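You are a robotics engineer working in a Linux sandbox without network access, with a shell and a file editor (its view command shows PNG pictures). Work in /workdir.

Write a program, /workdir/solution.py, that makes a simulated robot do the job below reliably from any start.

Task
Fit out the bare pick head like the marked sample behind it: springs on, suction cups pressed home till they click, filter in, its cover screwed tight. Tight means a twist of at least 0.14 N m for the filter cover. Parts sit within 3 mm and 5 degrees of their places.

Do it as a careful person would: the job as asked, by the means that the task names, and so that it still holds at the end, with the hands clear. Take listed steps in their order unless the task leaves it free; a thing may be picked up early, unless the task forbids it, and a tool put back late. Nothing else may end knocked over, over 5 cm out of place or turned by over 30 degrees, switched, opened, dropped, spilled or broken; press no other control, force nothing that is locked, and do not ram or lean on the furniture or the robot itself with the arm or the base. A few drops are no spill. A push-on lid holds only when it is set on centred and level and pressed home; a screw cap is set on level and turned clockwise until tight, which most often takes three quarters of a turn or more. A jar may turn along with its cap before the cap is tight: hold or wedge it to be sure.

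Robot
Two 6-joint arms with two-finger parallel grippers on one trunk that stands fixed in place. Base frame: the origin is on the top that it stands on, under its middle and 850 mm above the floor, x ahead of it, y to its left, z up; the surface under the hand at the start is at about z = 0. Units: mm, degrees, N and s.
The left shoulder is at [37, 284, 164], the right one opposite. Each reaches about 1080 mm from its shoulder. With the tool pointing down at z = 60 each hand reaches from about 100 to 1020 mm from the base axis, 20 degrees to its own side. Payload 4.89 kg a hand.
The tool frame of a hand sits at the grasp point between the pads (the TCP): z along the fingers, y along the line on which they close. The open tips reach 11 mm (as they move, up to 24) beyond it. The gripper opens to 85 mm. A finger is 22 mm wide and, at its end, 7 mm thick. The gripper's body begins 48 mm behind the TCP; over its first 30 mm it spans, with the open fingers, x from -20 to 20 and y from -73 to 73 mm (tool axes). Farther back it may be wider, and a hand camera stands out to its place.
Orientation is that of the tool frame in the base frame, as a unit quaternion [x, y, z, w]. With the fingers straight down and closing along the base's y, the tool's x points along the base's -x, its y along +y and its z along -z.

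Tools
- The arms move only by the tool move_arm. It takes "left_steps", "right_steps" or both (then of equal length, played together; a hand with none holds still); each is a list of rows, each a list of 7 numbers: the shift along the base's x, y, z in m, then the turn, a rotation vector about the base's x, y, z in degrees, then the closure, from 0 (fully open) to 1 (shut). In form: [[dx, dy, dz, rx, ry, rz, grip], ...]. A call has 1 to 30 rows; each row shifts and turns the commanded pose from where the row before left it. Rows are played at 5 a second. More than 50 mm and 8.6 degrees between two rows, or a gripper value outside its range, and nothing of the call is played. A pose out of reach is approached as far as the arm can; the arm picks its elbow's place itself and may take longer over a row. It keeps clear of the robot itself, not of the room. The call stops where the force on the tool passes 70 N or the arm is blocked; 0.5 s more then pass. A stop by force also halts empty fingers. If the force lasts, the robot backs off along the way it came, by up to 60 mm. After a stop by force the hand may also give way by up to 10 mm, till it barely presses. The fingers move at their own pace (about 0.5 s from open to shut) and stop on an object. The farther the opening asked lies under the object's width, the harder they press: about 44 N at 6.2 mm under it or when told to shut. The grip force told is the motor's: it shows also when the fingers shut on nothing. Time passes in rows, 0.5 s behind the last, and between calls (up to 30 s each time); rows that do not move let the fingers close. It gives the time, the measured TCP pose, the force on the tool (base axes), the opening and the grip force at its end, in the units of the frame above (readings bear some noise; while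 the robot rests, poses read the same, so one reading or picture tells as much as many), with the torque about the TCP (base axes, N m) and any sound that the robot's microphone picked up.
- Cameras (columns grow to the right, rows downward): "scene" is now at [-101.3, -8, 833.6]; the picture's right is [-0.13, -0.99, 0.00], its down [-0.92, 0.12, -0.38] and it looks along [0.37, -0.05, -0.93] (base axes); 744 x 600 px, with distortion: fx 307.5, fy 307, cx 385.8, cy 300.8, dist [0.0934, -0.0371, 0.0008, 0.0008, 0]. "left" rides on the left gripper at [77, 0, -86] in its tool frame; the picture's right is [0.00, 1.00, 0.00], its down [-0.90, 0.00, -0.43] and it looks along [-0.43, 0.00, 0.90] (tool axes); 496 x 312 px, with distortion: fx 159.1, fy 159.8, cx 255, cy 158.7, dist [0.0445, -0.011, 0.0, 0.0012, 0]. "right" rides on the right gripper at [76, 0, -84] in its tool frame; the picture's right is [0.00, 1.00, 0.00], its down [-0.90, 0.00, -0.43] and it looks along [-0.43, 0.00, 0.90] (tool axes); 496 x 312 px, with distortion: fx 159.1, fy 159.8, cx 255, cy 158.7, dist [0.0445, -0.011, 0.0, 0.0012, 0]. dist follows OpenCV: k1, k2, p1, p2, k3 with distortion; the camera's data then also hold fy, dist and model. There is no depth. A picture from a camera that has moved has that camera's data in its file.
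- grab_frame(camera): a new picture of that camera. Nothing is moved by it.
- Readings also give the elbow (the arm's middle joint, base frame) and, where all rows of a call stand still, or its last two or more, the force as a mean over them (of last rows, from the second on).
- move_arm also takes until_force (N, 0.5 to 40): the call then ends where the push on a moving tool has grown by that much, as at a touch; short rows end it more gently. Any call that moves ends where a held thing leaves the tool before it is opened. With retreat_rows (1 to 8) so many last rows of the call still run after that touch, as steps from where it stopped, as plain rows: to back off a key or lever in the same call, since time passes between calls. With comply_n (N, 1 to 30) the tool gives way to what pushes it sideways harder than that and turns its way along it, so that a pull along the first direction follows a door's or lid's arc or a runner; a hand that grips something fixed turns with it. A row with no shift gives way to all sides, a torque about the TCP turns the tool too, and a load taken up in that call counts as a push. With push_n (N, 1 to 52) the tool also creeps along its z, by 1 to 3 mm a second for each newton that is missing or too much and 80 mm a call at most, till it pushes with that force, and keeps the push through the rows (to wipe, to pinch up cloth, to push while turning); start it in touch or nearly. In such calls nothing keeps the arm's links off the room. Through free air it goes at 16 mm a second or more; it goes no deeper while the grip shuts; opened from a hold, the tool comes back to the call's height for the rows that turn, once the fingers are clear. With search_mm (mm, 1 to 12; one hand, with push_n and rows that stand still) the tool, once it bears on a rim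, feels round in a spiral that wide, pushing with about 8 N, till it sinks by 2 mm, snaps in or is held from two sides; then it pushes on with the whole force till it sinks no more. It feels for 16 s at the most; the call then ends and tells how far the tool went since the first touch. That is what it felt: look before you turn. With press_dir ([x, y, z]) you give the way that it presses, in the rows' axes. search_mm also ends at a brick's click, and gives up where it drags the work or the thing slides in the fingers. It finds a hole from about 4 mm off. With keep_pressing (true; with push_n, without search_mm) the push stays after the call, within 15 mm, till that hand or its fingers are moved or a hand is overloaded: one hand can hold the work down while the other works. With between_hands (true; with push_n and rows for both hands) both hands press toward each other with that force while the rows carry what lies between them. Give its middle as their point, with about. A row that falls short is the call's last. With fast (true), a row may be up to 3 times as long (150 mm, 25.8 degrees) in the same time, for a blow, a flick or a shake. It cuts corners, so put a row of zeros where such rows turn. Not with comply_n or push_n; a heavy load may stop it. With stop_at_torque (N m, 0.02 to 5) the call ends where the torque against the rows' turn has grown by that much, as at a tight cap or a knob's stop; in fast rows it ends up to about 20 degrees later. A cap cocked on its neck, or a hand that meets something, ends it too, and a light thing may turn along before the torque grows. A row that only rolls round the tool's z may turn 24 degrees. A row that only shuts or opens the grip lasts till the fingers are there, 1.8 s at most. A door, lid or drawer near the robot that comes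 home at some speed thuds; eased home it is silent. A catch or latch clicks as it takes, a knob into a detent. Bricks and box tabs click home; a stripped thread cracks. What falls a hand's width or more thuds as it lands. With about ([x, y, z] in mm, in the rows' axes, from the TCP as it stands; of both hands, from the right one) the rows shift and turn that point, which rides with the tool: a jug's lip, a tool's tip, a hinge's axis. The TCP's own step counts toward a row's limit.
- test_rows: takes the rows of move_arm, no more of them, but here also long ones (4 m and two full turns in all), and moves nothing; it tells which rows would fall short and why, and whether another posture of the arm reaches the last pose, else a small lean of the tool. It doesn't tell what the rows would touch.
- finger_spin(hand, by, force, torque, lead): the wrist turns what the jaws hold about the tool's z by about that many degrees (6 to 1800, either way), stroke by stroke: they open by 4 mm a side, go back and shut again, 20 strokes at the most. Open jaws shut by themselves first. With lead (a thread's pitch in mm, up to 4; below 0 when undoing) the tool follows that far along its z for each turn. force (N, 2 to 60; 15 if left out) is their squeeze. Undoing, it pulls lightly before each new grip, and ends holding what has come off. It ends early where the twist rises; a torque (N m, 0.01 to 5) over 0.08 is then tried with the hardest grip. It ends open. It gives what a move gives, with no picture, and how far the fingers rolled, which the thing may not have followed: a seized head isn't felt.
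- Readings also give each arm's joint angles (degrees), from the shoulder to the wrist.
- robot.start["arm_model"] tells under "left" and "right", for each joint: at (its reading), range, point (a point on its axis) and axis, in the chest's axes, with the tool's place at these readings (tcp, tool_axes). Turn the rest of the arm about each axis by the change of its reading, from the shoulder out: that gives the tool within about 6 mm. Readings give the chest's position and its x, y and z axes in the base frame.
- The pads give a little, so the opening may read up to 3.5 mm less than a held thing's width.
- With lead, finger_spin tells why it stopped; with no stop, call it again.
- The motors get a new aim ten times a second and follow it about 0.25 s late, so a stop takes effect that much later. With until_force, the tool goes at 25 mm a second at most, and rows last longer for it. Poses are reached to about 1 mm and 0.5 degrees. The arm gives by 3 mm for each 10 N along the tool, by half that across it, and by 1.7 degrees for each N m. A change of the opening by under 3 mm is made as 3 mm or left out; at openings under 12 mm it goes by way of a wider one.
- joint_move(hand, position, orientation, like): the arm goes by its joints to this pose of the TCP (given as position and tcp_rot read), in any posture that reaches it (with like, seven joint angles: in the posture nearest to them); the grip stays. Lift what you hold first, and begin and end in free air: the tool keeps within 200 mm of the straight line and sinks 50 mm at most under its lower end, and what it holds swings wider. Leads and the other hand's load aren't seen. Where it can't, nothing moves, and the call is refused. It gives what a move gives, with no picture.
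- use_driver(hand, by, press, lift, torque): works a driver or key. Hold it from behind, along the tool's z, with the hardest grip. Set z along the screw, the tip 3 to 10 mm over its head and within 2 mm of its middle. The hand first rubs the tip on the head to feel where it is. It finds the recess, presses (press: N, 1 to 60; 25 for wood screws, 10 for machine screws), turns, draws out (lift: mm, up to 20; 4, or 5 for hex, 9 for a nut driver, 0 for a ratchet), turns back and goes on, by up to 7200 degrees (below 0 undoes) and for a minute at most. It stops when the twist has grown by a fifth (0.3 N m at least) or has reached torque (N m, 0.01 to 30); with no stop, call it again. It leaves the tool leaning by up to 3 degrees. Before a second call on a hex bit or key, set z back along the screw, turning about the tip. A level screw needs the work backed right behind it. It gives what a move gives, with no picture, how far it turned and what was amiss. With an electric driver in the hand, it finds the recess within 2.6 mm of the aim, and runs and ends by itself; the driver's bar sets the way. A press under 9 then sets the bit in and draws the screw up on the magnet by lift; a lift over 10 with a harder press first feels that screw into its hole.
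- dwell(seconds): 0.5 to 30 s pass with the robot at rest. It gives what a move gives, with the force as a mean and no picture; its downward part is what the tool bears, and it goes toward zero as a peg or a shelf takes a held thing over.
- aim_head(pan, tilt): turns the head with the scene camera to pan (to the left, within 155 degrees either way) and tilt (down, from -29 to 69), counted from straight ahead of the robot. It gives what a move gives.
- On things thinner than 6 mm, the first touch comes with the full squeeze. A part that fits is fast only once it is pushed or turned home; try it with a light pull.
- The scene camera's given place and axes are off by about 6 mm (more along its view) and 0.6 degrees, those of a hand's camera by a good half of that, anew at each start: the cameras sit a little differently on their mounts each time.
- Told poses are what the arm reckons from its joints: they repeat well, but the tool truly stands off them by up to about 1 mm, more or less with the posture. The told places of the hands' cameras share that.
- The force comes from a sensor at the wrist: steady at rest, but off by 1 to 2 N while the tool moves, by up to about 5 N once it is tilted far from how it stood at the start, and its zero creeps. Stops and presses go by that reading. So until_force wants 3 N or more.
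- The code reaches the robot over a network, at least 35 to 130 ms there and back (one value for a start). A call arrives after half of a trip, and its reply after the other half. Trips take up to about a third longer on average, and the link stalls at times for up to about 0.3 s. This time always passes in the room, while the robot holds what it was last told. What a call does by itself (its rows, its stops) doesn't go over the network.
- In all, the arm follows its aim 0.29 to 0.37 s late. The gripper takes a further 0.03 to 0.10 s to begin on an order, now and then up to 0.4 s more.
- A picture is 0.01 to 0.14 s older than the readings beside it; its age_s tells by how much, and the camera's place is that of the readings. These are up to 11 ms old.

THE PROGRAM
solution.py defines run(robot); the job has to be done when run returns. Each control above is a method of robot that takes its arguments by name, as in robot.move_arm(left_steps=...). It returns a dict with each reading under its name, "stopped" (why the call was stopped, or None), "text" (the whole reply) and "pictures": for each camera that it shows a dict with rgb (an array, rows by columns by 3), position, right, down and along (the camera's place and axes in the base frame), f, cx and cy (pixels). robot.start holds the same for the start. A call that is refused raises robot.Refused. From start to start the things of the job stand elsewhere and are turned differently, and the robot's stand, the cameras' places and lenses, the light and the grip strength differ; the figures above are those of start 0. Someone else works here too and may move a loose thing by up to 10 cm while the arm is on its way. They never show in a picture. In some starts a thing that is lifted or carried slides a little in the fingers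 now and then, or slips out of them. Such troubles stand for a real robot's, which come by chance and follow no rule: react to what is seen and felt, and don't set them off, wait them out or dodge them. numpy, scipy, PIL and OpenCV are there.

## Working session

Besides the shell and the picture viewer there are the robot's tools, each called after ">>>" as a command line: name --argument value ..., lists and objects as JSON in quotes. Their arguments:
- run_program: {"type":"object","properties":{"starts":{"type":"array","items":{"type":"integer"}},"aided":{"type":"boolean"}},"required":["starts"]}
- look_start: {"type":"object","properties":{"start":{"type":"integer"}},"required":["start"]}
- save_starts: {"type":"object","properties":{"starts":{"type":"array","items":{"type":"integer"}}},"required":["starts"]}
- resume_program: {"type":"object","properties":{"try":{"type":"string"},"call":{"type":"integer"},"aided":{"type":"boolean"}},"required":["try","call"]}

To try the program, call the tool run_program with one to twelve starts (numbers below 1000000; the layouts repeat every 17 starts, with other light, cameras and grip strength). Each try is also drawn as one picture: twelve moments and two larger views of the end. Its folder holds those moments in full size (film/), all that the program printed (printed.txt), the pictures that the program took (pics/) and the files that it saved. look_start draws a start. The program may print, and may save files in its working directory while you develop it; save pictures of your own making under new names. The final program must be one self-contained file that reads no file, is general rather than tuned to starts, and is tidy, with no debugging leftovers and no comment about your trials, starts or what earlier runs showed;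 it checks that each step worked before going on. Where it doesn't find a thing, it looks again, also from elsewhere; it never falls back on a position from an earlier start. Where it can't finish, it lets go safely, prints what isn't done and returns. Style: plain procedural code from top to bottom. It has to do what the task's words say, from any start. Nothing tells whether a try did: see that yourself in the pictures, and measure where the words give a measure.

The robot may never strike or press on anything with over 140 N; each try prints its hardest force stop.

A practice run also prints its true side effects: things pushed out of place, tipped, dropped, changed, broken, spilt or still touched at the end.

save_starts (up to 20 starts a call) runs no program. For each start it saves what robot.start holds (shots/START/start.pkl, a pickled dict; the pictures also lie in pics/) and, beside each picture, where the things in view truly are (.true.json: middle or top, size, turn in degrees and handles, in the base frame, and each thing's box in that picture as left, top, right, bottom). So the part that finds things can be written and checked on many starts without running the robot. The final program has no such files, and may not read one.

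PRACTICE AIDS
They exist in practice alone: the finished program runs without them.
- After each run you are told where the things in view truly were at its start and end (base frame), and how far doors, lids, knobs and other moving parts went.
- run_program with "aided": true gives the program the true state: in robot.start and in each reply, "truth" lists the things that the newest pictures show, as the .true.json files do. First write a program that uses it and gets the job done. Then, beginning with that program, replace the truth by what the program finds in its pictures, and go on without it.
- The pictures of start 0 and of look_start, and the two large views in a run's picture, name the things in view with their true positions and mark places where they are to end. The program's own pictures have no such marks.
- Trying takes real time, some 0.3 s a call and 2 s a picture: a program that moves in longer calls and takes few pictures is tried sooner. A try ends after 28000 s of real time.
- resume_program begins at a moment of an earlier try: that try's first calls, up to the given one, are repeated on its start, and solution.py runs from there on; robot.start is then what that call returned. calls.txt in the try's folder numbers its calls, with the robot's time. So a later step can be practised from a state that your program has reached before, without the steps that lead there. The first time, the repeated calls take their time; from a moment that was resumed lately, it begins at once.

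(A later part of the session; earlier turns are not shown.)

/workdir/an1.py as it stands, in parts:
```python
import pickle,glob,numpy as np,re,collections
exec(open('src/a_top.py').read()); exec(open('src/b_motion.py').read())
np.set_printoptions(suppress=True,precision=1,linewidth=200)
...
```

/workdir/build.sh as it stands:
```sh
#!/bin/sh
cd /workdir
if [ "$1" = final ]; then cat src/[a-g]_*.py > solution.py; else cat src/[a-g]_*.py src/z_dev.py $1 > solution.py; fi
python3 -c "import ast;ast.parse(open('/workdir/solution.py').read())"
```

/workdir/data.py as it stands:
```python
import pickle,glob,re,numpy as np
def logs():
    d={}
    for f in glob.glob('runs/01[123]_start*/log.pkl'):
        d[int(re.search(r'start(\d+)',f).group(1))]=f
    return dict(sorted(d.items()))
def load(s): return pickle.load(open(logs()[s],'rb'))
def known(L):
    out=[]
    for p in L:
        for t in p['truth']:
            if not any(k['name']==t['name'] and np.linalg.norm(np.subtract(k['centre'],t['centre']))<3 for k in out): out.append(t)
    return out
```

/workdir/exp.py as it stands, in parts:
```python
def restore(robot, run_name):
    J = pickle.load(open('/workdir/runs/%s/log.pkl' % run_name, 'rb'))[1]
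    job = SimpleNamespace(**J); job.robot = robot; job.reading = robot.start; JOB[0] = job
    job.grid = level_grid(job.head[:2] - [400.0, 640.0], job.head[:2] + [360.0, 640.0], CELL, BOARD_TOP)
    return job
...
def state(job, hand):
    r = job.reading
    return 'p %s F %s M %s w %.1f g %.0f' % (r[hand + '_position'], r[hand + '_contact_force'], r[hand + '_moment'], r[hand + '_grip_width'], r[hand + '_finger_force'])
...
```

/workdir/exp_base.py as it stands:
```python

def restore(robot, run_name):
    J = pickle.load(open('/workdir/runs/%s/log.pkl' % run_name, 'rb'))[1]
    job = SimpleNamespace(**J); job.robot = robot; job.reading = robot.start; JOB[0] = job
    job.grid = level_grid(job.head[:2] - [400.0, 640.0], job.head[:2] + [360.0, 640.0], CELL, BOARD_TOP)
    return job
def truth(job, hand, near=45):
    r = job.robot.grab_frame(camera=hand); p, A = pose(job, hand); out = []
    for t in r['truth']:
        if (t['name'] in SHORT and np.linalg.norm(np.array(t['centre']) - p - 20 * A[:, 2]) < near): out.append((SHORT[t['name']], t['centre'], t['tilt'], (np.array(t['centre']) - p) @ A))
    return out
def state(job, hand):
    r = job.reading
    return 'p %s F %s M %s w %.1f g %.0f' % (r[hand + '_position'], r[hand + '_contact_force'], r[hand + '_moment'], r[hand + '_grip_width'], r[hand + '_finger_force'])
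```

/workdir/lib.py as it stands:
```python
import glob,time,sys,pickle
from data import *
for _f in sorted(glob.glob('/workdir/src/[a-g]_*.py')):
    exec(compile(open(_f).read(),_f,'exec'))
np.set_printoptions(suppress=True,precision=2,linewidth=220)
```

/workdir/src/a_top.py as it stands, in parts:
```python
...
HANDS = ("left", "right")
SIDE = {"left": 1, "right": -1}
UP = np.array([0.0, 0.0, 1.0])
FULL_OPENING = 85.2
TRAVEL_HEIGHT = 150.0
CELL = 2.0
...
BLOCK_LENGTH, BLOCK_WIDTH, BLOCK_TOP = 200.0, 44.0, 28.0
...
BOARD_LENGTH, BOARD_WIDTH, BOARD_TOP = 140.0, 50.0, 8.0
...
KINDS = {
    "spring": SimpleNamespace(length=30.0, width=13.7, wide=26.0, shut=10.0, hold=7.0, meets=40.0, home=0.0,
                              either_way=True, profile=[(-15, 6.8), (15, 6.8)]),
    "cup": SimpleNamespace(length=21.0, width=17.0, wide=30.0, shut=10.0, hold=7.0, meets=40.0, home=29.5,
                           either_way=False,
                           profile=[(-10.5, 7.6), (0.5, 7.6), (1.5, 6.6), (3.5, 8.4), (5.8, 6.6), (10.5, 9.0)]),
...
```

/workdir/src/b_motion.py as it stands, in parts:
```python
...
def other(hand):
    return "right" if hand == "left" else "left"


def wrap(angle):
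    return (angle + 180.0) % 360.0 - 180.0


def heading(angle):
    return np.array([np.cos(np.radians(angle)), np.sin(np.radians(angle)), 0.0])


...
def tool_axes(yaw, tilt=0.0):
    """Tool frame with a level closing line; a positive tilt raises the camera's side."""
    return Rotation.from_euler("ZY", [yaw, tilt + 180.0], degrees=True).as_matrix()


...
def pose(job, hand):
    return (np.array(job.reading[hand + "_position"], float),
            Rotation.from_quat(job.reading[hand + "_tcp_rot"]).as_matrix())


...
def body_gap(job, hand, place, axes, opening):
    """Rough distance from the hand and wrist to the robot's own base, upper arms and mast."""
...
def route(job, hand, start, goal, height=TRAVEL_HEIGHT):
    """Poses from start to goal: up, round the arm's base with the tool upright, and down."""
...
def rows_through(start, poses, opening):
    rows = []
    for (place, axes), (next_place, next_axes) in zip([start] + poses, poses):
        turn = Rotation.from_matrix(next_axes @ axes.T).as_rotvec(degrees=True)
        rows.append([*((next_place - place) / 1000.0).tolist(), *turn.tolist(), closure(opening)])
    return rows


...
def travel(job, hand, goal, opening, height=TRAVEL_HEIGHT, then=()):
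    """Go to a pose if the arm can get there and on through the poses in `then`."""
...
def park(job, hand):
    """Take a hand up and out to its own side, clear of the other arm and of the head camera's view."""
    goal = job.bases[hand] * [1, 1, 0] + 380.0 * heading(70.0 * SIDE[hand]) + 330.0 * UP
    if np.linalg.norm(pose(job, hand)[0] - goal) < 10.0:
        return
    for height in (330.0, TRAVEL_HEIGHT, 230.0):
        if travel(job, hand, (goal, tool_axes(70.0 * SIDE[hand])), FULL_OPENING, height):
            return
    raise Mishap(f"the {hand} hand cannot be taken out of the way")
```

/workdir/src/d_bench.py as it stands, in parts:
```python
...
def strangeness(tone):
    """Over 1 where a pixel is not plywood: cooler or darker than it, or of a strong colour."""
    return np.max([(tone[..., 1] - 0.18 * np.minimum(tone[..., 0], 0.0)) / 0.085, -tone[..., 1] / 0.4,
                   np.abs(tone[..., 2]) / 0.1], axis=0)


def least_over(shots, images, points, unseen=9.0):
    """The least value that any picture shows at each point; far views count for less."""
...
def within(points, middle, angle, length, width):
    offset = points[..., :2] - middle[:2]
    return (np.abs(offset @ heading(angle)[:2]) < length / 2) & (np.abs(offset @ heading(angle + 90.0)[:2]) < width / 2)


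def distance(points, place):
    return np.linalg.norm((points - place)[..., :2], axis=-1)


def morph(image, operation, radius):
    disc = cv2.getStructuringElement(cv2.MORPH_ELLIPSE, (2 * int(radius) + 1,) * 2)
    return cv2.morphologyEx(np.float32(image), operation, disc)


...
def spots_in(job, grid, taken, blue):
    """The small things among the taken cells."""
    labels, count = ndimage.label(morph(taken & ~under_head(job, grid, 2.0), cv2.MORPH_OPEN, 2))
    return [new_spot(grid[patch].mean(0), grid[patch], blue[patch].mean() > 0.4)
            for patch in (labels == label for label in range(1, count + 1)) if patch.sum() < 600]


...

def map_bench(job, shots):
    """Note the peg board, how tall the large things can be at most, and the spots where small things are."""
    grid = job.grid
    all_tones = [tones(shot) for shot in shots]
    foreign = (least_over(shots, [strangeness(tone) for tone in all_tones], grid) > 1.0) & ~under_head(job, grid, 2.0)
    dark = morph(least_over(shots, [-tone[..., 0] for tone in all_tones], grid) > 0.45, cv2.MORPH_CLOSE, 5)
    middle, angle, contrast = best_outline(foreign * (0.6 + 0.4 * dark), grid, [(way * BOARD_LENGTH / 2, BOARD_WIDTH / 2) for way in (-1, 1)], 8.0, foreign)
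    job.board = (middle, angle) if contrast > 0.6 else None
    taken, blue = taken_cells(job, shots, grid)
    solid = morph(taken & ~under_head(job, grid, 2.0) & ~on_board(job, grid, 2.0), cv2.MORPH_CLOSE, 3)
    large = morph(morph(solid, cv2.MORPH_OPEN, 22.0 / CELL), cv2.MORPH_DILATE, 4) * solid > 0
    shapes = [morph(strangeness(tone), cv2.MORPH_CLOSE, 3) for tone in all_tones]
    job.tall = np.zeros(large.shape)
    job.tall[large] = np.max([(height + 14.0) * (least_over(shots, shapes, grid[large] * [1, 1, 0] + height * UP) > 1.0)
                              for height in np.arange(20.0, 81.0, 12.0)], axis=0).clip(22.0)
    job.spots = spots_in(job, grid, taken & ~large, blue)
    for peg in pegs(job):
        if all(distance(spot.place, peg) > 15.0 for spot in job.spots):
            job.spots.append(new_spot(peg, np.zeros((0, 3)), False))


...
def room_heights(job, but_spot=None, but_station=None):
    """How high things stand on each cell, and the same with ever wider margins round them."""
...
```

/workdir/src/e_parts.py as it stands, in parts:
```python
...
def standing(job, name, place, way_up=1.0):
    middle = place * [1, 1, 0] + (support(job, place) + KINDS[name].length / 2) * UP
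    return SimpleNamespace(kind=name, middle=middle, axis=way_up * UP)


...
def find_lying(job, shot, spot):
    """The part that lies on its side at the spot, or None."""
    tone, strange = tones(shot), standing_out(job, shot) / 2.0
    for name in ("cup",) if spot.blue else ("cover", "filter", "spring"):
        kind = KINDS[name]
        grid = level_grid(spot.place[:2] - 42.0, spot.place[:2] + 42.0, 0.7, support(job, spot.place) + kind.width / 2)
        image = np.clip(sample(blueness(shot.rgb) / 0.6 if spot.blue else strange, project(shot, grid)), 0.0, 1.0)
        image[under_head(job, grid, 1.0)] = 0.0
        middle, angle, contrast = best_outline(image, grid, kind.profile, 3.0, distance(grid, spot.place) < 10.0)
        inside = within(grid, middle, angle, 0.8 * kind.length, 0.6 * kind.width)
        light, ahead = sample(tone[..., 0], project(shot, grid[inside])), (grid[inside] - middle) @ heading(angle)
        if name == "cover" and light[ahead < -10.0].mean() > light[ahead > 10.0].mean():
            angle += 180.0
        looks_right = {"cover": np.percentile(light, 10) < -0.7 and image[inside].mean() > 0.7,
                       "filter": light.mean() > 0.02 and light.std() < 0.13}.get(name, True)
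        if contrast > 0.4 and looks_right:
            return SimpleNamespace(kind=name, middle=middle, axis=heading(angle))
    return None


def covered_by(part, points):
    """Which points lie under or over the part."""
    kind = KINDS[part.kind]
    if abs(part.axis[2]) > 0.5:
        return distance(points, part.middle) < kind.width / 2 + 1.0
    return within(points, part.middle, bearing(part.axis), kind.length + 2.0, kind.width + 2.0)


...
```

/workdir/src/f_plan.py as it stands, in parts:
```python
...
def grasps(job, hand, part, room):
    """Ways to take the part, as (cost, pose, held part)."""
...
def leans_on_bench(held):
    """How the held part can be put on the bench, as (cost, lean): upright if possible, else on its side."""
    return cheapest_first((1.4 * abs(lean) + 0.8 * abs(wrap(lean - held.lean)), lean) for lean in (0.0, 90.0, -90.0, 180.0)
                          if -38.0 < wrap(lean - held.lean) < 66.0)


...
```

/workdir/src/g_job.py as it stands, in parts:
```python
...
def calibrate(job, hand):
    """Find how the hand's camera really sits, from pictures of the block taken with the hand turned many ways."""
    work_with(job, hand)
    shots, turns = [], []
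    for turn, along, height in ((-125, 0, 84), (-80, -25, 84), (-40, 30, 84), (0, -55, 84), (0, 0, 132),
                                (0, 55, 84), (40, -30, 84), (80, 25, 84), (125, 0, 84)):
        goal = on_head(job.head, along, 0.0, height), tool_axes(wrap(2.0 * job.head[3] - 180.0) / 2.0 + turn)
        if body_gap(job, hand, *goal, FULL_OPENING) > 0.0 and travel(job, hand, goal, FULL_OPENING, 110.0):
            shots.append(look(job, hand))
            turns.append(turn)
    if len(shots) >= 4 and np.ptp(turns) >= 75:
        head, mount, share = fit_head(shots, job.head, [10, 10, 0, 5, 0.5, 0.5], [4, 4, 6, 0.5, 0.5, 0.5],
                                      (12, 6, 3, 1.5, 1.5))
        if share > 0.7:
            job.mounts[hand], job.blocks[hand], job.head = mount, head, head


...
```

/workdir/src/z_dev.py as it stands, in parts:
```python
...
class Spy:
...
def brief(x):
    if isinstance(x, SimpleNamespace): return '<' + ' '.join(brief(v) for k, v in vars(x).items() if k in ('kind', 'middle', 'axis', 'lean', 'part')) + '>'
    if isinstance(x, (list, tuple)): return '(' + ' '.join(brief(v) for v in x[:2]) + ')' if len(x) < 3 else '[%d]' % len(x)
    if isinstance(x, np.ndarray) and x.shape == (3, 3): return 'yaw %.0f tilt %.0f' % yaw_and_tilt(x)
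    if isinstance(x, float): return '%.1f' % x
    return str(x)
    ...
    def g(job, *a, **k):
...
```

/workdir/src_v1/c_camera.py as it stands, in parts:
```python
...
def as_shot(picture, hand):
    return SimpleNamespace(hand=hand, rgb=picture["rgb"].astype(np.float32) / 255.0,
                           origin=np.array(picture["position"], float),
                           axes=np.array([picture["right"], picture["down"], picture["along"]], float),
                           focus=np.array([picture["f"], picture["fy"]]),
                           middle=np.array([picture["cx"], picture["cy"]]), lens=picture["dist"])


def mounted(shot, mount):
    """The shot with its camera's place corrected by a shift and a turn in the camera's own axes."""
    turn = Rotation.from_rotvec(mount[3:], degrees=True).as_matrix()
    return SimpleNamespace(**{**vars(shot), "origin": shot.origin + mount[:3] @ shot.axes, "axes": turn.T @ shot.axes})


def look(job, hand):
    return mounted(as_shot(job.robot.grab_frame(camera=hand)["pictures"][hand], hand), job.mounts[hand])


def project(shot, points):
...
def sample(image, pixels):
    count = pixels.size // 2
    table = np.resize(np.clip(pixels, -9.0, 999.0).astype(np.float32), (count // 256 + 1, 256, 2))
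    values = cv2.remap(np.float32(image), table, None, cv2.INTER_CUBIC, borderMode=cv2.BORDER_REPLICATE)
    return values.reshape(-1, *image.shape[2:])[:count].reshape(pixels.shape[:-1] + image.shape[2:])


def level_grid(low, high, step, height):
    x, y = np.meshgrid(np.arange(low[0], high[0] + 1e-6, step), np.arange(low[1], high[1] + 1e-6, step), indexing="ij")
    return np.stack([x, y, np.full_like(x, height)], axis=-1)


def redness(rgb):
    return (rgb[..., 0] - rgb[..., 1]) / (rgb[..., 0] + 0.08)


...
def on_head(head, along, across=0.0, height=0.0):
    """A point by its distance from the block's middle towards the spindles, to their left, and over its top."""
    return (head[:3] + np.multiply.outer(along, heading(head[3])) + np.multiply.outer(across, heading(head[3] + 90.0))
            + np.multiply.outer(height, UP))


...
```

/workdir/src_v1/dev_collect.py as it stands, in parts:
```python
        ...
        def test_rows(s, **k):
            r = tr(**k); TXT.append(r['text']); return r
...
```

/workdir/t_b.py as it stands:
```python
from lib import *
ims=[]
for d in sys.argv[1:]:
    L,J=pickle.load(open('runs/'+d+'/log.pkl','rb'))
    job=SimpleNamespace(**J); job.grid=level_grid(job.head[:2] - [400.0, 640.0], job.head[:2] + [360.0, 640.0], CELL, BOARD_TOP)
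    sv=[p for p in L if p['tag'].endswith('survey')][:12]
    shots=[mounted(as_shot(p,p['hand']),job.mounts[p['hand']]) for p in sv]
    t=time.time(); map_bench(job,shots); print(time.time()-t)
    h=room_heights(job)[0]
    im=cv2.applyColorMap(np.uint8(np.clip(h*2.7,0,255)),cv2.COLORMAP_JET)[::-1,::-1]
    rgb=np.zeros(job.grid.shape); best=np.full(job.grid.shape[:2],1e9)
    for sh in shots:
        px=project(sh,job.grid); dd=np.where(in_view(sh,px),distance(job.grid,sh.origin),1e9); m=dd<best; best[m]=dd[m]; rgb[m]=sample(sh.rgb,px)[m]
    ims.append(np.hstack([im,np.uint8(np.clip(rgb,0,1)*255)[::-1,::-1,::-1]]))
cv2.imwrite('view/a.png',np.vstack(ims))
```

View /workdir/view/a.png

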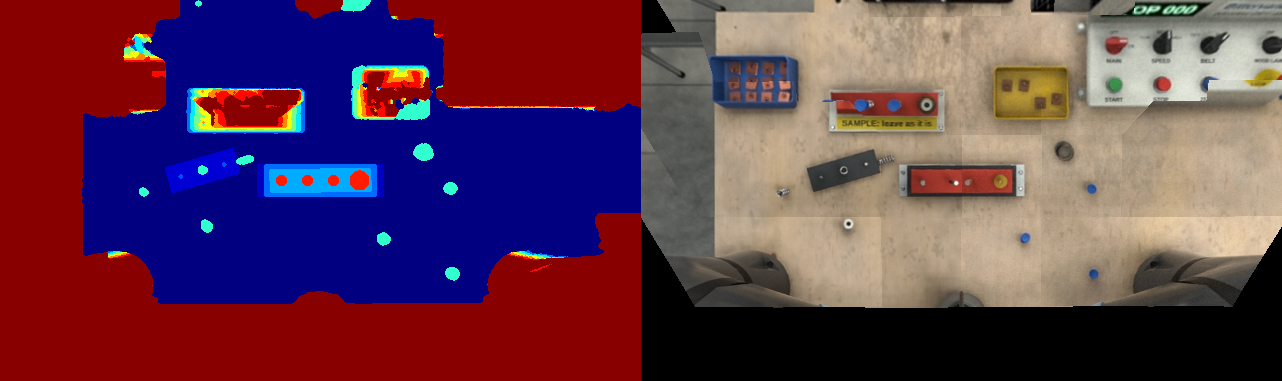

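```bash
cd /workdir && cat > e1.py <<'E'
def _run(robot):
    job = restore(robot, '020_start29')
    hand='right'
    print(state(job,hand), job.reading['right_joint angles'], brief(pose(job,hand)[1]))
    goal = job.bases[hand] * [1, 1, 0] + 380.0 * heading(70.0 * SIDE[hand]) + 330.0 * UP
    for height in (330.0, 150.0):
        poses = route(job, hand, pose(job, hand), (goal, tool_axes(-70.0)), height)
        few = [poses[i] for i in np.unique(np.linspace(0, len(poses) - 1, 30).round().astype(int))]
        print(len(poses), [tuple(np.round(p[0]).astype(int).tolist()) for p in few[:12]])
        print(job.robot.test_rows(right_steps=rows_through(pose(job, hand), few, 85.2))['text'][:600])
E
cat exp_base.py e1.py > exp.py; ./build.sh exp.py; cat runs/020_start29/calls.txt | sed -n 30,44p
```

```text
30 32.4 s test_rows
31 35.1 s move_arm
32 35.2 s grab_frame
33 35.9 s test_rows
34 41.1 s move_arm
35 41.2 s test_rows
36 41.3 s test_rows
37 48.0 s move_arm
38 50.7 s move_arm
39 50.8 s grab_frame
40 50.9 s test_rows
41 52.8 s move_arm
42 52.9 s grab_frame
43 53.0 s test_rows
44 53.1 s test_rows
```

>>> resume_program --try "020_start29" --call 41 --aided true

```text
start 29: the program ran to its end; ended at 53 s after 2 calls; force stops 0; side effects: none; picture: runs/021_start29/film.png
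truly, at the start (base frame, mm): spindle spring middle [277.0, 654.0, 15.0], turned -159.0 degrees; spindle spring middle [269.0, 541.0, 23.0], turned -82.0 degrees; spindle spring middle [338.0, 392.0, 15.0], turned 104.0 degrees; filter cartridge middle [123.0, 685.0, 13.0], turned -32.0 degrees; suction cup middle [355.0, 229.0, 10.0], turned -175.0 degrees; suction cup middle [364.0, 120.0, 10.0], turned -115.0 degrees; suction cup middle [110.0, 4.0, 10.0], turned 95.0 degrees; filter cover middle [362.0, 45.0, 19.0], turned -145.0 degrees; start button middle [462.0, 5.0, 62.0], slid to -0.0 (shut 0.0, open 4.0); main switch middle [528.0, 5.0, 66.0], turned to 90.0 degrees (shut 0.0, open 90.0); stop button middle [462.0, -75.0, 62.0], slid to -0.0 (shut 0.0, open 4.0); speed dial middle [528.0, -75.0, 66.0], turned to 0.0 degrees (shut -60.0, open 60.0); zero button middle [462.0, -155.0, 62.0], slid to -0.0 (shut 0.0, open 4.0); direction switch middle [528.0, -155.0, 66.0], turned to 45.0 degrees (shut -45.0, open 45.0); tarnished contact middle [438.0, 111.0, 5.0], turned 86.0 degrees; tarnished contact middle [430.0, 143.0, 5.0], turned -90.0 degrees
truly, at the end (base frame, mm): spindle spring middle [277.0, 654.0, 15.0], turned -159.0 degrees; spindle spring middle [269.0, 541.0, 23.0], turned -82.0 degrees; spindle spring middle [338.0, 392.0, 15.0], turned 104.0 degrees; filter cartridge middle [123.0, 685.0, 13.0], turned -32.0 degrees; suction cup middle [355.0, 229.0, 10.0], turned -175.0 degrees; suction cup middle [364.0, 120.0, 10.0], turned -115.0 degrees; suction cup middle [110.0, 4.0, 10.0], turned 95.0 degrees; filter cover middle [362.0, 45.0, 19.0], turned -145.0 degrees; bare pick head middle [275.0, 300.0, 37.0], turned -90.0 degrees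; tarnished contact middle [465.0, 209.0, 5.0], turned -95.0 degrees; tarnished contact middle [430.0, 143.0, 5.0], turned -90.0 degrees; yellow rework tray middle [450.0, 160.0, 14.0], turned -90.0 degrees; tarnished contact middle [465.0, 175.0, 5.0], turned 80.0 degrees; tarnished contact middle [438.0, 111.0, 5.0], turned 86.0 degrees; peg board middle [269.0, 541.0, 9.0], turned -82.0 degrees; start button middle [462.0, 5.0, 62.0], slid to -0.0 (shut 0.0, open 4.0)
truly, parts that move: start button slides from 0 (shut) to 4 (open) mm: -0 at the start, -0 to -0 on the way, -0 at the end; main switch turns from 0 (shut) to 90 (open) degrees: 90 at the start, 90 to 90 on the way, 90 at the end; stop button slides from 0 (shut) to 4 (open) mm: -0 at the start, -0 to -0 on the way, -0 at the end; speed dial turns from -60 (shut) to 60 (open) degrees: 0 at the start, 0 to 0 on the way, 0 at the end; zero button slides from 0 (shut) to 4 (open) mm: -0 at the start, -0 to -0 on the way, -0 at the end; direction switch turns from -45 (shut) to 45 (open) degrees: 45 at the start, 45 to 45 on the way, 45 at the end; hood lamp switch turns from 0 (shut) to 90 (open) degrees: 90 at the start, 90 to 90 on the way, 90 at the end; emergency stop slides from 0 (shut) to 8 (open) mm: 0 at the start, 0 to 0 on the way, 0 at the end
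p [274.6, 268.9, 111.3] F [-0.1, 0.0, 0.1] M [0.01, -0.02, 0.0] w 85.3 g 0 [61.9, 35.8, 0.0, 77.5, 113.2, 89.6, 23.7] yaw 38 tilt 0
47 [(275, 269, 155), (275, 269, 243), (275, 269, 286), (275, 269, 330), (313, 247, 330), (384, 196, 330), (447, 139, 330), (475, 108, 330), (524, 42, 330), (545, 7, 330), (580, -64, 330), (593, -100, 330)]
right hand would fall short: row 1, 2, 3, 4, 5, 6, 7, 8, 9 (row 1: the arm would meet the other arm; short by 42.0 mm and 0.0 degrees; another posture of the arm reaches the last pose)
43 [(275, 269, 150), (275, 269, 150), (350, 223, 159), (384, 196, 163), (447, 139, 172), (475, 108, 176), (524, 42, 185), (545, 7, 190), (580, -64, 198), (593, -100, 203), (604, -137, 207), (619, -211, 216)]
right hand would fall short: row 1, 2 (row 1: the arm would meet the other arm; short by 37.0 mm and 0.0 degrees; another posture of the arm reaches the last pose)
```

```bash
cd /workdir && python - <<'E'
import re
def sub(f,a,b):
    s=open(f).read(); assert s.count(a)==1,(f,a,s.count(a)); open(f,'w').write(s.replace(a,b))
sub('src/b_motion.py','for height in (330.0, TRAVEL_HEIGHT, 230.0):','for height in (330.0, TRAVEL_HEIGHT, 230.0, LOW_TRAVEL_HEIGHT):')
sub('src/a_top.py','TRAVEL_HEIGHT = 150.0','TRAVEL_HEIGHT, LOW_TRAVEL_HEIGHT = 150.0, 110.0')
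sub('src/g_job.py','''    shots, turns = [], []
    for turn, along, height in ((-125, 0, 84), (-80, -25, 84), (-40, 30, 84), (0, -55, 84), (0, 0, 132),
                                (0, 55, 84), (40, -30, 84), (80, 25, 84), (125, 0, 84)):
        goal = on_head(job.head, along, 0.0, height), tool_axes(wrap(2.0 * job.head[3] - 180.0) / 2.0 + turn)
        if body_gap(job, hand, *goal, FULL_OPENING) > 0.0 and travel(job, hand, goal, FULL_OPENING, 110.0):
            shots.append(look(job, hand))
            turns.append(turn)
''','''    goals, shots, turns = [], [], []
    for turn, along, height in ((-125, 0, 84), (-80, -25, 84), (-40, 30, 84), (0, -55, 84), (0, 0, 132),
                                (0, 55, 84), (40, -30, 84), (80, 25, 84), (125, 0, 84)):
        goal = on_head(job.head, along, 0.0, height), tool_axes(wrap(2.0 * job.head[3] - 180.0) / 2.0 + turn)
        if body_gap(job, hand, *goal, FULL_OPENING) > 0.0:
            goals.append((turn, goal))
    for turn, goal in goals if len(goals) >= 5 else ():
        if travel(job, hand, goal, FULL_OPENING, LOW_TRAVEL_HEIGHT):
            shots.append(look(job, hand))
            turns.append(turn)
''')
sub('src/d_bench.py','''    large = morph(morph(solid, cv2.MORPH_OPEN, 22.0 / CELL), cv2.MORPH_DILATE, 4) * solid > 0
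    shapes = [morph(strangeness(tone), cv2.MORPH_CLOSE, 3) for tone in all_tones]
    job.tall = np.zeros(large.shape)
    job.tall[large] = np.max([(height + 14.0) * (least_over(shots, shapes, grid[large] * [1, 1, 0] + height * UP) > 1.0)
                              for height in np.arange(20.0, 81.0, 12.0)], axis=0).clip(22.0)
''','''    gaps = ndimage.label(solid == 0)[0]
    solid[np.bincount(gaps.ravel())[gaps] < 400] = 1.0
    large = morph(morph(solid, cv2.MORPH_OPEN, 22.0 / CELL), cv2.MORPH_DILATE, 4) * solid > 0
    job.tall = np.zeros(large.shape)
    job.tall[large] = greatest_heights(shots, all_tones, grid[large] * [1, 1, 0])
''')
sub('src/d_bench.py','''def map_bench(job, shots):''','''def greatest_heights(shots, all_tones, places):
    """How high things can reach at the places: no higher than where plywood or a low yellow thing shows behind."""
    shapes = [morph(strangeness(tone), cv2.MORPH_CLOSE, 3) for tone in all_tones]
    yellows = [morph((tone[..., 1] < -0.55) & (tone[..., 2] > 0.1), cv2.MORPH_CLOSE, 3) for tone in all_tones]
    high_shapes = [shape * (1.0 - yellow) for shape, yellow in zip(shapes, yellows)]
    levels = [(height + 14.0) * (least_over(shots, shapes if height < 30.0 else high_shapes, places + height * UP) > 1.0)
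              for height in np.arange(20.0, 81.0, 12.0)]
    return np.max(levels, axis=0).clip(22.0)


def map_bench(job, shots):''')
E
python - <<'E'
import os; os.chdir('/workdir')
import sys; sys.path.insert(0,'.')
from lib import *
for d in ['020_start24','020_start29','020_start33','020_start28']:
    L,J=pickle.load(open('runs/'+d+'/log.pkl','rb')); job=SimpleNamespace(**J)
    for hand in HANDS:
        o=other(hand); g=job.bases[o]*[1,1,0]+380*heading(70*SIDE[o])+330*UP
        job.reading={o+'_position':g,o+'_tcp_rot':Rotation.from_matrix(tool_axes(70*SIDE[o])).as_quat()}
        print(d,hand,[round(float(body_gap(job,hand,on_head(job.head,a,0.0,h),tool_axes(wrap(2*job.head[3]-180)/2+t),85.2)),0) for t,a,h in ((-125, 0, 84), (-80, -25, 84), (-40, 30, 84), (0, -55, 84), (0, 0, 132),(0, 55, 84), (40, -30, 84), (80, 25, 84), (125, 0, 84))])
E
python t_b.py 020_start24 020_start33 020_start28
```

```text
020_start24 left [129.0, 125.0, 136.0, 123.0, 129.0, 134.0, 125.0, 134.0, -inf]
020_start24 right [-inf, 134.0, 124.0, 134.0, 129.0, 123.0, 136.0, 125.0, 129.0]
020_start29 left [81.0, 86.0, 64.0, 87.0, 71.0, 30.0, 95.0, 59.0, 78.0]
020_start29 right [-inf, 5.0, -43.0, 26.0, -19.0, -28.0, 8.0, -22.0, -11.0]
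020_start33 left [90.0, 84.0, 100.0, 80.0, 85.0, 89.0, 83.0, 97.0, -inf]
020_start33 right [-inf, 97.0, 83.0, 89.0, 85.0, 80.0, 100.0, 84.0, 90.0]
020_start28 left [160.0, 150.0, 164.0, 131.0, 159.0, 152.0, 144.0, 167.0, 160.0]
020_start28 right [-inf, 123.0, 124.0, 123.0, 126.0, 102.0, 123.0, 129.0, 126.0]
9.24530553817749
9.53049349784851
9.270547151565552
```

View /workdir/view/a.png

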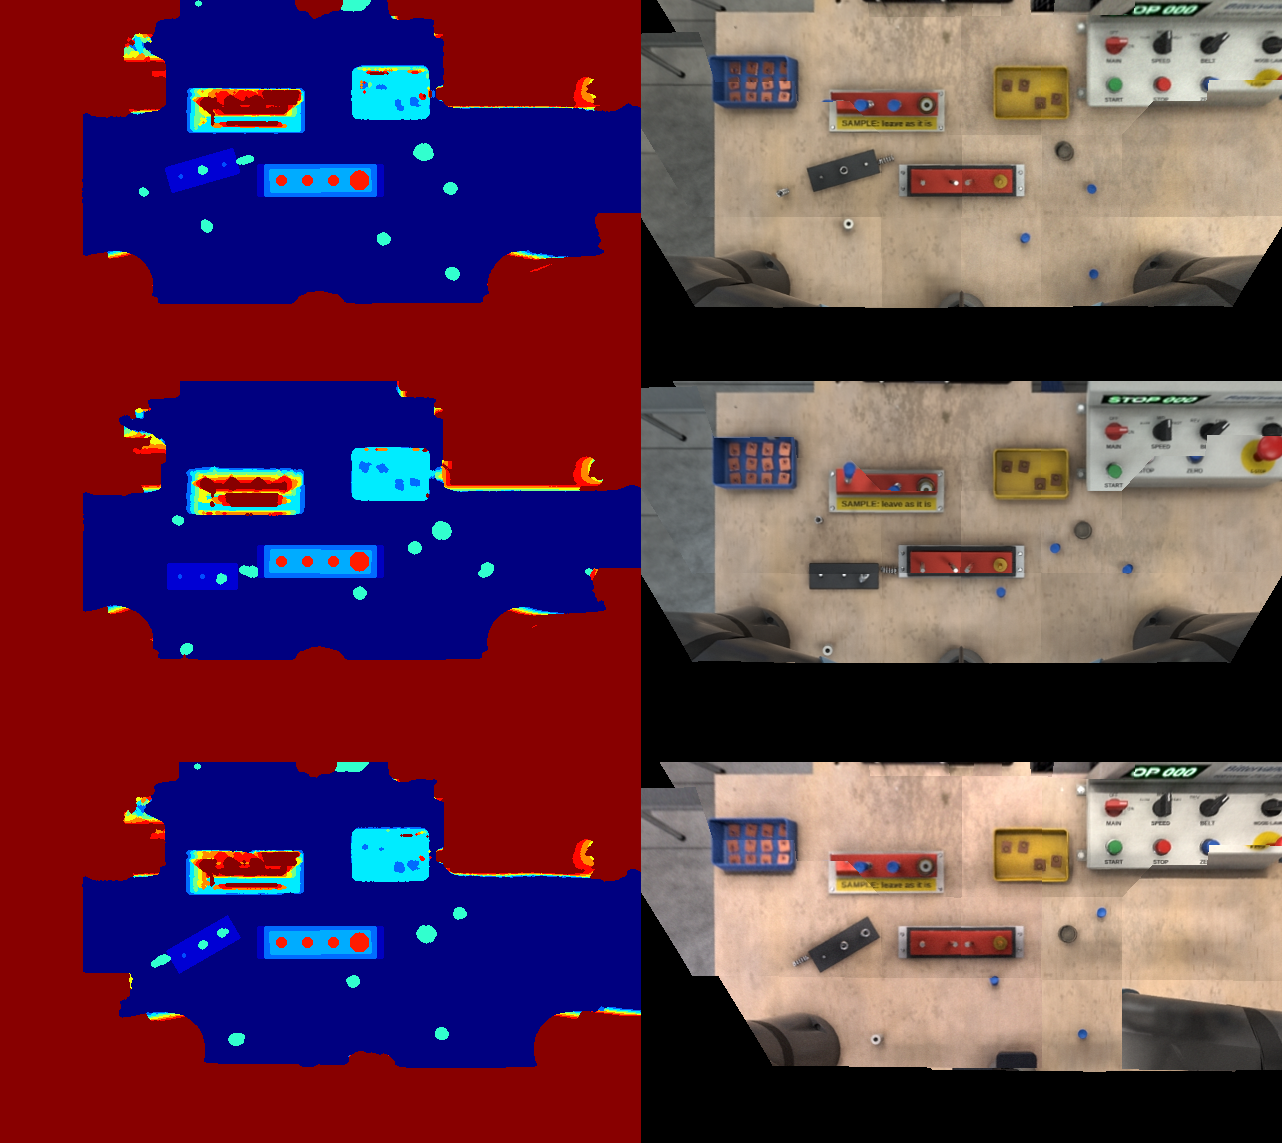

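```bash
cd /workdir && cat > sub.py <<'E'
def sub(f,a,b):
    f='/workdir/src/'+f; s=open(f).read(); assert s.count(a)==1,(f,a,s.count(a)); open(f,'w').write(s.replace(a,b))
E
python - <<'E'
from sub import sub
sub('d_bench.py','''    yellows = [morph((tone[..., 1] < -0.55) & (tone[..., 2] > 0.1), cv2.MORPH_CLOSE, 3) for tone in all_tones]
''','''    yellows = [morph((tone[..., 1] < -0.4) & (tone[..., 2] > 0.1), cv2.MORPH_CLOSE, 7) * (tone[..., 1] < 0.6)
               for tone in all_tones]
''')
sub('e_parts.py','''        light, ahead = sample(tone[..., 0], project(shot, grid[inside])), (grid[inside] - middle) @ heading(angle)
''','''        light, cool, _ = sample(tone, project(shot, grid[inside])).T
        ahead = (grid[inside] - middle) @ heading(angle)
''')
sub('e_parts.py','if contrast > 0.4 and looks_right:','if contrast > 0.4 and cool.mean() > 0.0 and looks_right:')
E
python t_b.py 020_start24 020_start33; cat t_a.py; python t_a.py | tail -30
```

```text
9.515429973602295
8.809195518493652
from dropped import *
for d,job,p,sh in dropped():
    t=p['part']; c=np.array(t['centre']); place=c*[1,1,0]+[2,-1,0]
    if t['tilt']==0: continue
    t0=time.time()
    part=find_standing(job,sh,place) or find_lying(job,sh,SimpleNamespace(place=place,blue='cup' in t['name']))
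    print(t['name'][-6:],t['tilt'],int(sh.origin[2]),'->',part and (part.kind,(part.middle-c).round(1),part.axis[2],round(bearing(part.axis))),'%.1f'%(time.time()-t0))
cal=pickle.load(open('cal.pkl','rb')); bad=0;n=0
for s in range(17):
    L=load(s); K=known(L)
    b=[t for t in K if 'board' in t['name']][0]
    for p in L:
        if p['tag']=='nadir' and (s,p['hand']) in cal:
            t=p['part']; sh=mounted(as_shot(p,p['hand']),cal[s,p['hand']][1])
            job=SimpleNamespace(head=cal[s,p['hand']][0],board=(np.array([*b['centre'][:2],8.0]),b['yaw']))
            c=np.array(t['centre']); place=c*[1,1,0]
            part=find_standing(job,sh,place) or find_lying(job,sh,SimpleNamespace(place=place,blue='cup' in t['name'])); n+=1
            want={'spindle spring':'spring','suction cup':'cup','filter cartridge':'filter','filter cover':'cover'}[t['name']]
            if part is None or part.kind!=want or (part.axis[2]>0.5)!=(t['tilt']<45) or np.linalg.norm(part.middle-c)>2.5: print('BAD',s,t['name'],t['tilt'],part); bad+=1
print(n,bad)
 cover 90 192 -> ('cover', array([ 3.4, -1.7, -0.5]), np.float64(0.0), 164) 0.6
 cover 90 161 -> ('cover', array([ 3.4, -1.7, -0.5]), np.float64(0.0), 164) 0.6
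on cup 87 190 -> ('cup', array([ 0.6, -1. ,  0.5]), np.float64(0.0), 78) 0.6
on cup 87 161 -> ('cup', array([ 0.6, -0.3,  0.5]), np.float64(0.0), 76) 0.6
on cup 86 191 -> ('cup', array([ 0.6, -1.7,  0.5]), np.float64(0.0), 144) 0.6
on cup 86 162 -> ('cup', array([ 0.6, -1.7,  0.5]), np.float64(0.0), 144) 0.6
on cup 86 190 -> ('cup', array([-0.1, -1. ,  0.5]), np.float64(0.0), -134) 0.6
on cup 86 161 -> ('cup', array([-0.1, -1.7,  0.5]), np.float64(0.0), -134) 0.6
tridge 90 189 -> ('filter', array([ 0.6, -1. ,  0. ]), np.float64(0.0), 112) 0.8
tridge 90 161 -> ('filter', array([ 0.6, -1. ,  0. ]), np.float64(0.0), 112) 1.1
 cover 180 192 -> ('cover', array([-1.4,  0.2,  0. ]), np.float64(-1.0), -180) 0.2
 cover 180 161 -> ('cover', array([-1.4, -0.2,  0. ]), np.float64(-1.0), -180) 0.2
tridge 90 192 -> ('filter', array([-0.8,  0.4,  0. ]), np.float64(0.0), 174) 1.2
tridge 90 160 -> ('filter', array([ 0.6, -0.3,  0. ]), np.float64(0.0), 174) 1.2
 cover 180 192 -> ('cover', array([1. , 0.2, 0. ]), np.float64(-1.0), -180) 0.2
 cover 180 161 -> ('cover', array([1.2, 0.4, 0. ]), np.float64(-1.0), -180) 0.2
on cup 86 191 -> ('cup', array([ 0.6, -0.3,  0.5]), np.float64(0.0), -96) 0.7
on cup 86 162 -> ('cup', array([ 0.6, -0.3,  0.5]), np.float64(0.0), -96) 0.8
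tridge 180 191 -> ('filter', array([0.9, 0.2, 0. ]), np.float64(1.0), 0) 0.2
tridge 180 160 -> ('filter', array([ 0.7, -0.1,  0. ]), np.float64(1.0), 0) 0.1
tridge 180 190 -> ('filter', array([-0.3, -0.1,  0. ]), np.float64(1.0), 0) 0.2
tridge 180 160 -> ('filter', array([-0.6,  0. ,  0. ]), np.float64(1.0), 0) 0.2
spring 90 191 -> ('spring', array([-0.1,  1.1, -0.2]), np.float64(0.0), 166) 1.4
spring 90 160 -> ('spring', array([-0.1,  1.1, -0.2]), np.float64(0.0), 168) 1.4
BAD 16 spindle spring 90 namespace(kind='spring', middle=array([207.3 , 140.1 ,   6.85]), axis=array([0.1 , 0.99, 0.  ]))
136 1
```

View /workdir/view/a.png

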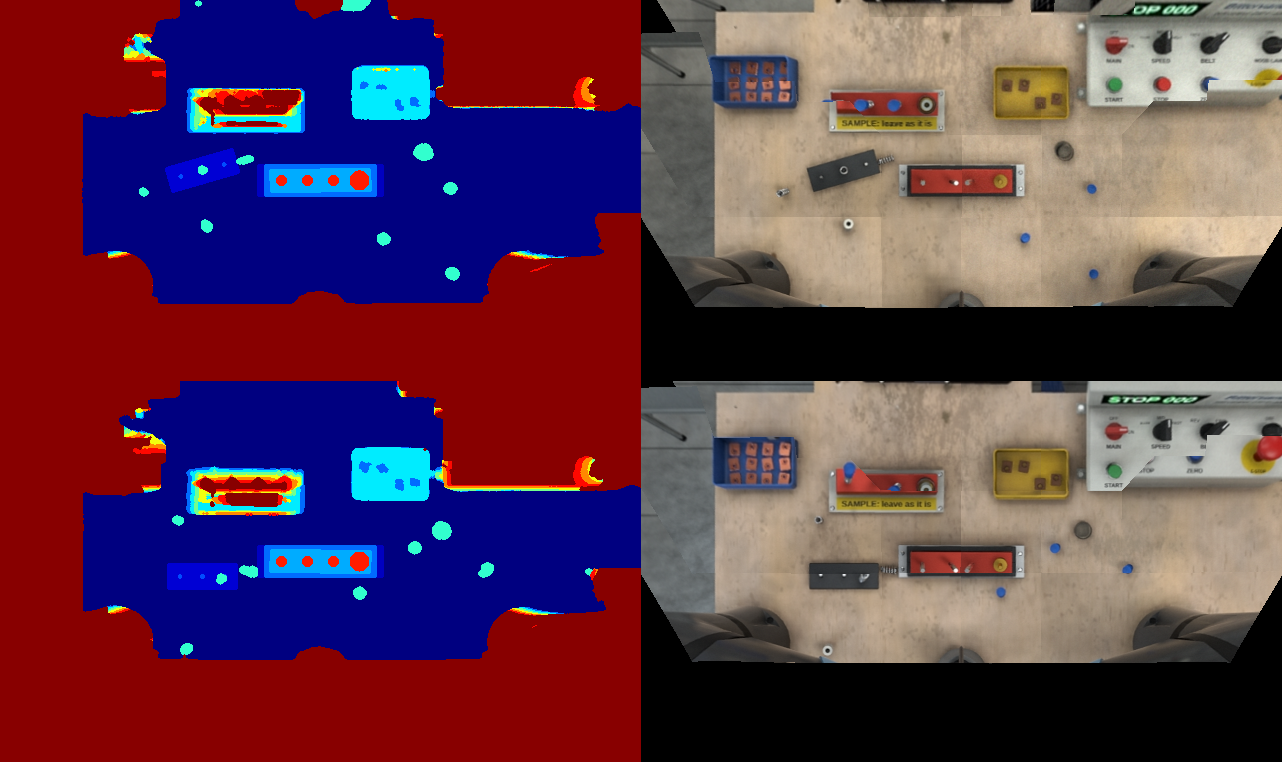

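```bash
cd /workdir && python - <<'E'
from sub import sub
sub('d_bench.py','''    yellows = [morph((tone[..., 1] < -0.4) & (tone[..., 2] > 0.1), cv2.MORPH_CLOSE, 7) * (tone[..., 1] < 0.6)
               for tone in all_tones]
''','''    yellows = [morph((tone[..., 1] < -0.4) & (tone[..., 2] > 0.1), cv2.MORPH_CLOSE, 7) for tone in all_tones]
''')
sub('d_bench.py','''def map_bench(job, shots):''','''def mark_sample(job, shots):
    """Give the sample its true heights: a flat plate, the red block and the row of parts on it."""
    red = least_over(shots, [-redness(shot.rgb) for shot in shots], job.grid * [1, 1, 0] + BLOCK_TOP * UP) < -0.45
    labels = ndimage.label(red & (job.tall > 0.0))[0]
    for label in np.flatnonzero(np.bincount(labels.ravel())[1:] > 1200) + 1:
        middle, sides, angle = cv2.minAreaRect(job.grid[labels == label][:, :2].astype(np.float32))
        if abs(max(sides) - BLOCK_LENGTH) < 30.0 and abs(min(sides) - BLOCK_WIDTH) < 30.0:
            for longer, width, height in ((44.0, 120.0, 10.0), (6.0, 58.0, 30.0), (-6.0, 42.0, 82.0)):
                part = within(job.grid, np.array(middle), angle + 90.0 * (sides[1] > sides[0]), BLOCK_LENGTH + longer, width)
                job.tall[part & (job.tall > 0.0)] = height


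def map_bench(job, shots):''')
sub('d_bench.py','''    job.spots = spots_in(job, grid, taken & ~large, blue)
''','''    mark_sample(job, shots)
    job.spots = spots_in(job, grid, taken & ~large, blue)
''')
E
python t_b.py 020_start24 020_start33 020_start28
```

```text
10.963498830795288
10.423581600189209
10.107653617858887
```

View /workdir/view/a.png

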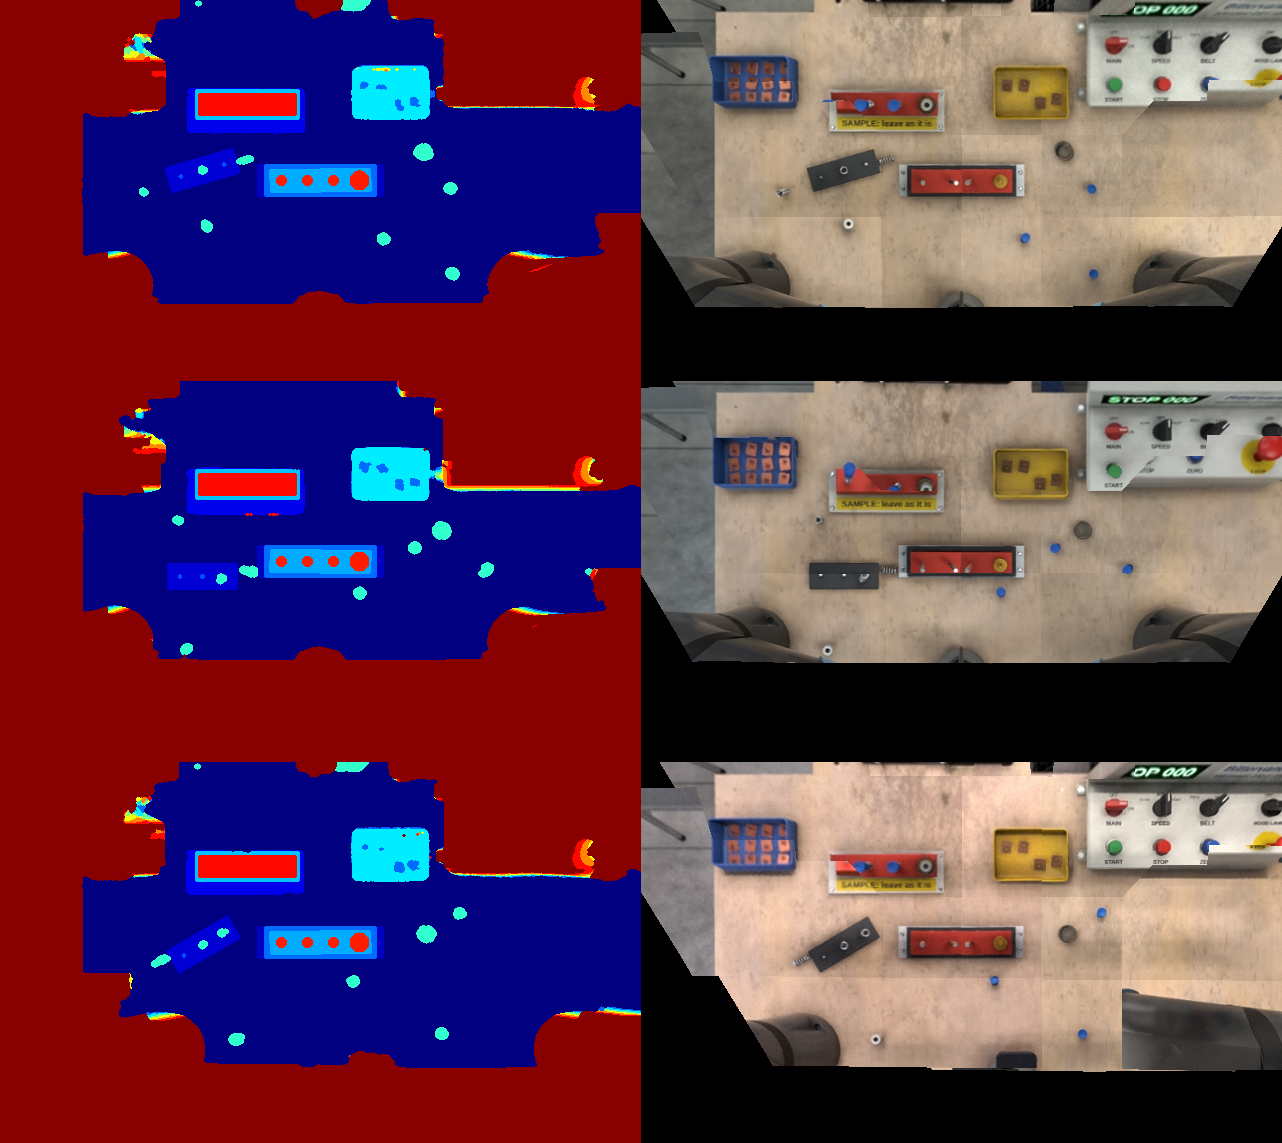

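```bash
cd /workdir && python - <<'E'
from sub import sub
sub('d_bench.py','((44.0, 120.0, 10.0),','((50.0, 140.0, 10.0),')
E
cat > t_c.py <<'E'
from lib import *
d=sys.argv[1]; name=sys.argv[2]; lying=int(sys.argv[3])
L,J=pickle.load(open('runs/'+d+'/log.pkl','rb'))
job=SimpleNamespace(**J); job.grid=level_grid(job.head[:2] - [400.0, 640.0], job.head[:2] + [360.0, 640.0], CELL, BOARD_TOP)
sv=[p for p in L if p['tag'].endswith('survey')][:12]
shots=[mounted(as_shot(p,p['hand']),job.mounts[p['hand']]) for p in sv]
map_bench(job,shots); job.spots=[]
job.reading={}
for o in HANDS:
    job.reading.update({o+'_position':job.bases[o]*[1,1,0]+380*heading(70*SIDE[o])+330*UP,o+'_tcp_rot':Rotation.from_matrix(tool_axes(70*SIDE[o])).as_quat()})
room=room_heights(job)
im=cv2.resize(cv2.cvtColor(np.uint8(np.clip(room[0]*2.7,0,255)),cv2.COLOR_GRAY2BGR),None,fx=2,fy=2)
rng=np.random.default_rng(0); n=bad=0; kind=KINDS[name]
for x in np.arange(30,420,22.0):
  for y in np.arange(-380,480,22.0):
    place=np.array([x,y+job.head[1],0]); ang=rng.uniform(0,360)
    part=SimpleNamespace(kind=name,middle=place+kind.width/2*UP,axis=heading(ang)) if lying else standing(job,name,place)
    if (room[0][covered_by(part,job.grid)]>0).any(): continue
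    ok=False
    for hand in sorted(job.blocks,key=lambda h:distance(place,job.bases[h])):
        if [g for g in grasps(job,hand,part,room) if leans_on_bench(g[2])]: ok=True; break
    n+=1; bad+=not ok
    c=(place[:2]-job.grid[0,0,:2])[::-1]; a=part.axis[:2][::-1]*kind.length/2
    cv2.line(im,tuple(np.int32(c-a*0.6).tolist()),tuple(np.int32(c+a*0.6).tolist()),(0,200,0) if ok else (0,0,255),4)
print(n,bad); cv2.imwrite('view/%s.png'%sys.argv[4],im[::-1,::-1][100:700,100:1100])
E
(python t_c.py 020_start24 spring 1 a & python t_c.py 020_start24 cover 0 b; wait); python -c "
import cv2,numpy as np
cv2.imwrite('/workdir/view/a.png',np.vstack([cv2.imread('/workdir/view/%s.png'%n) for n in 'ab']))"
```

```text
479 91
452 12
```

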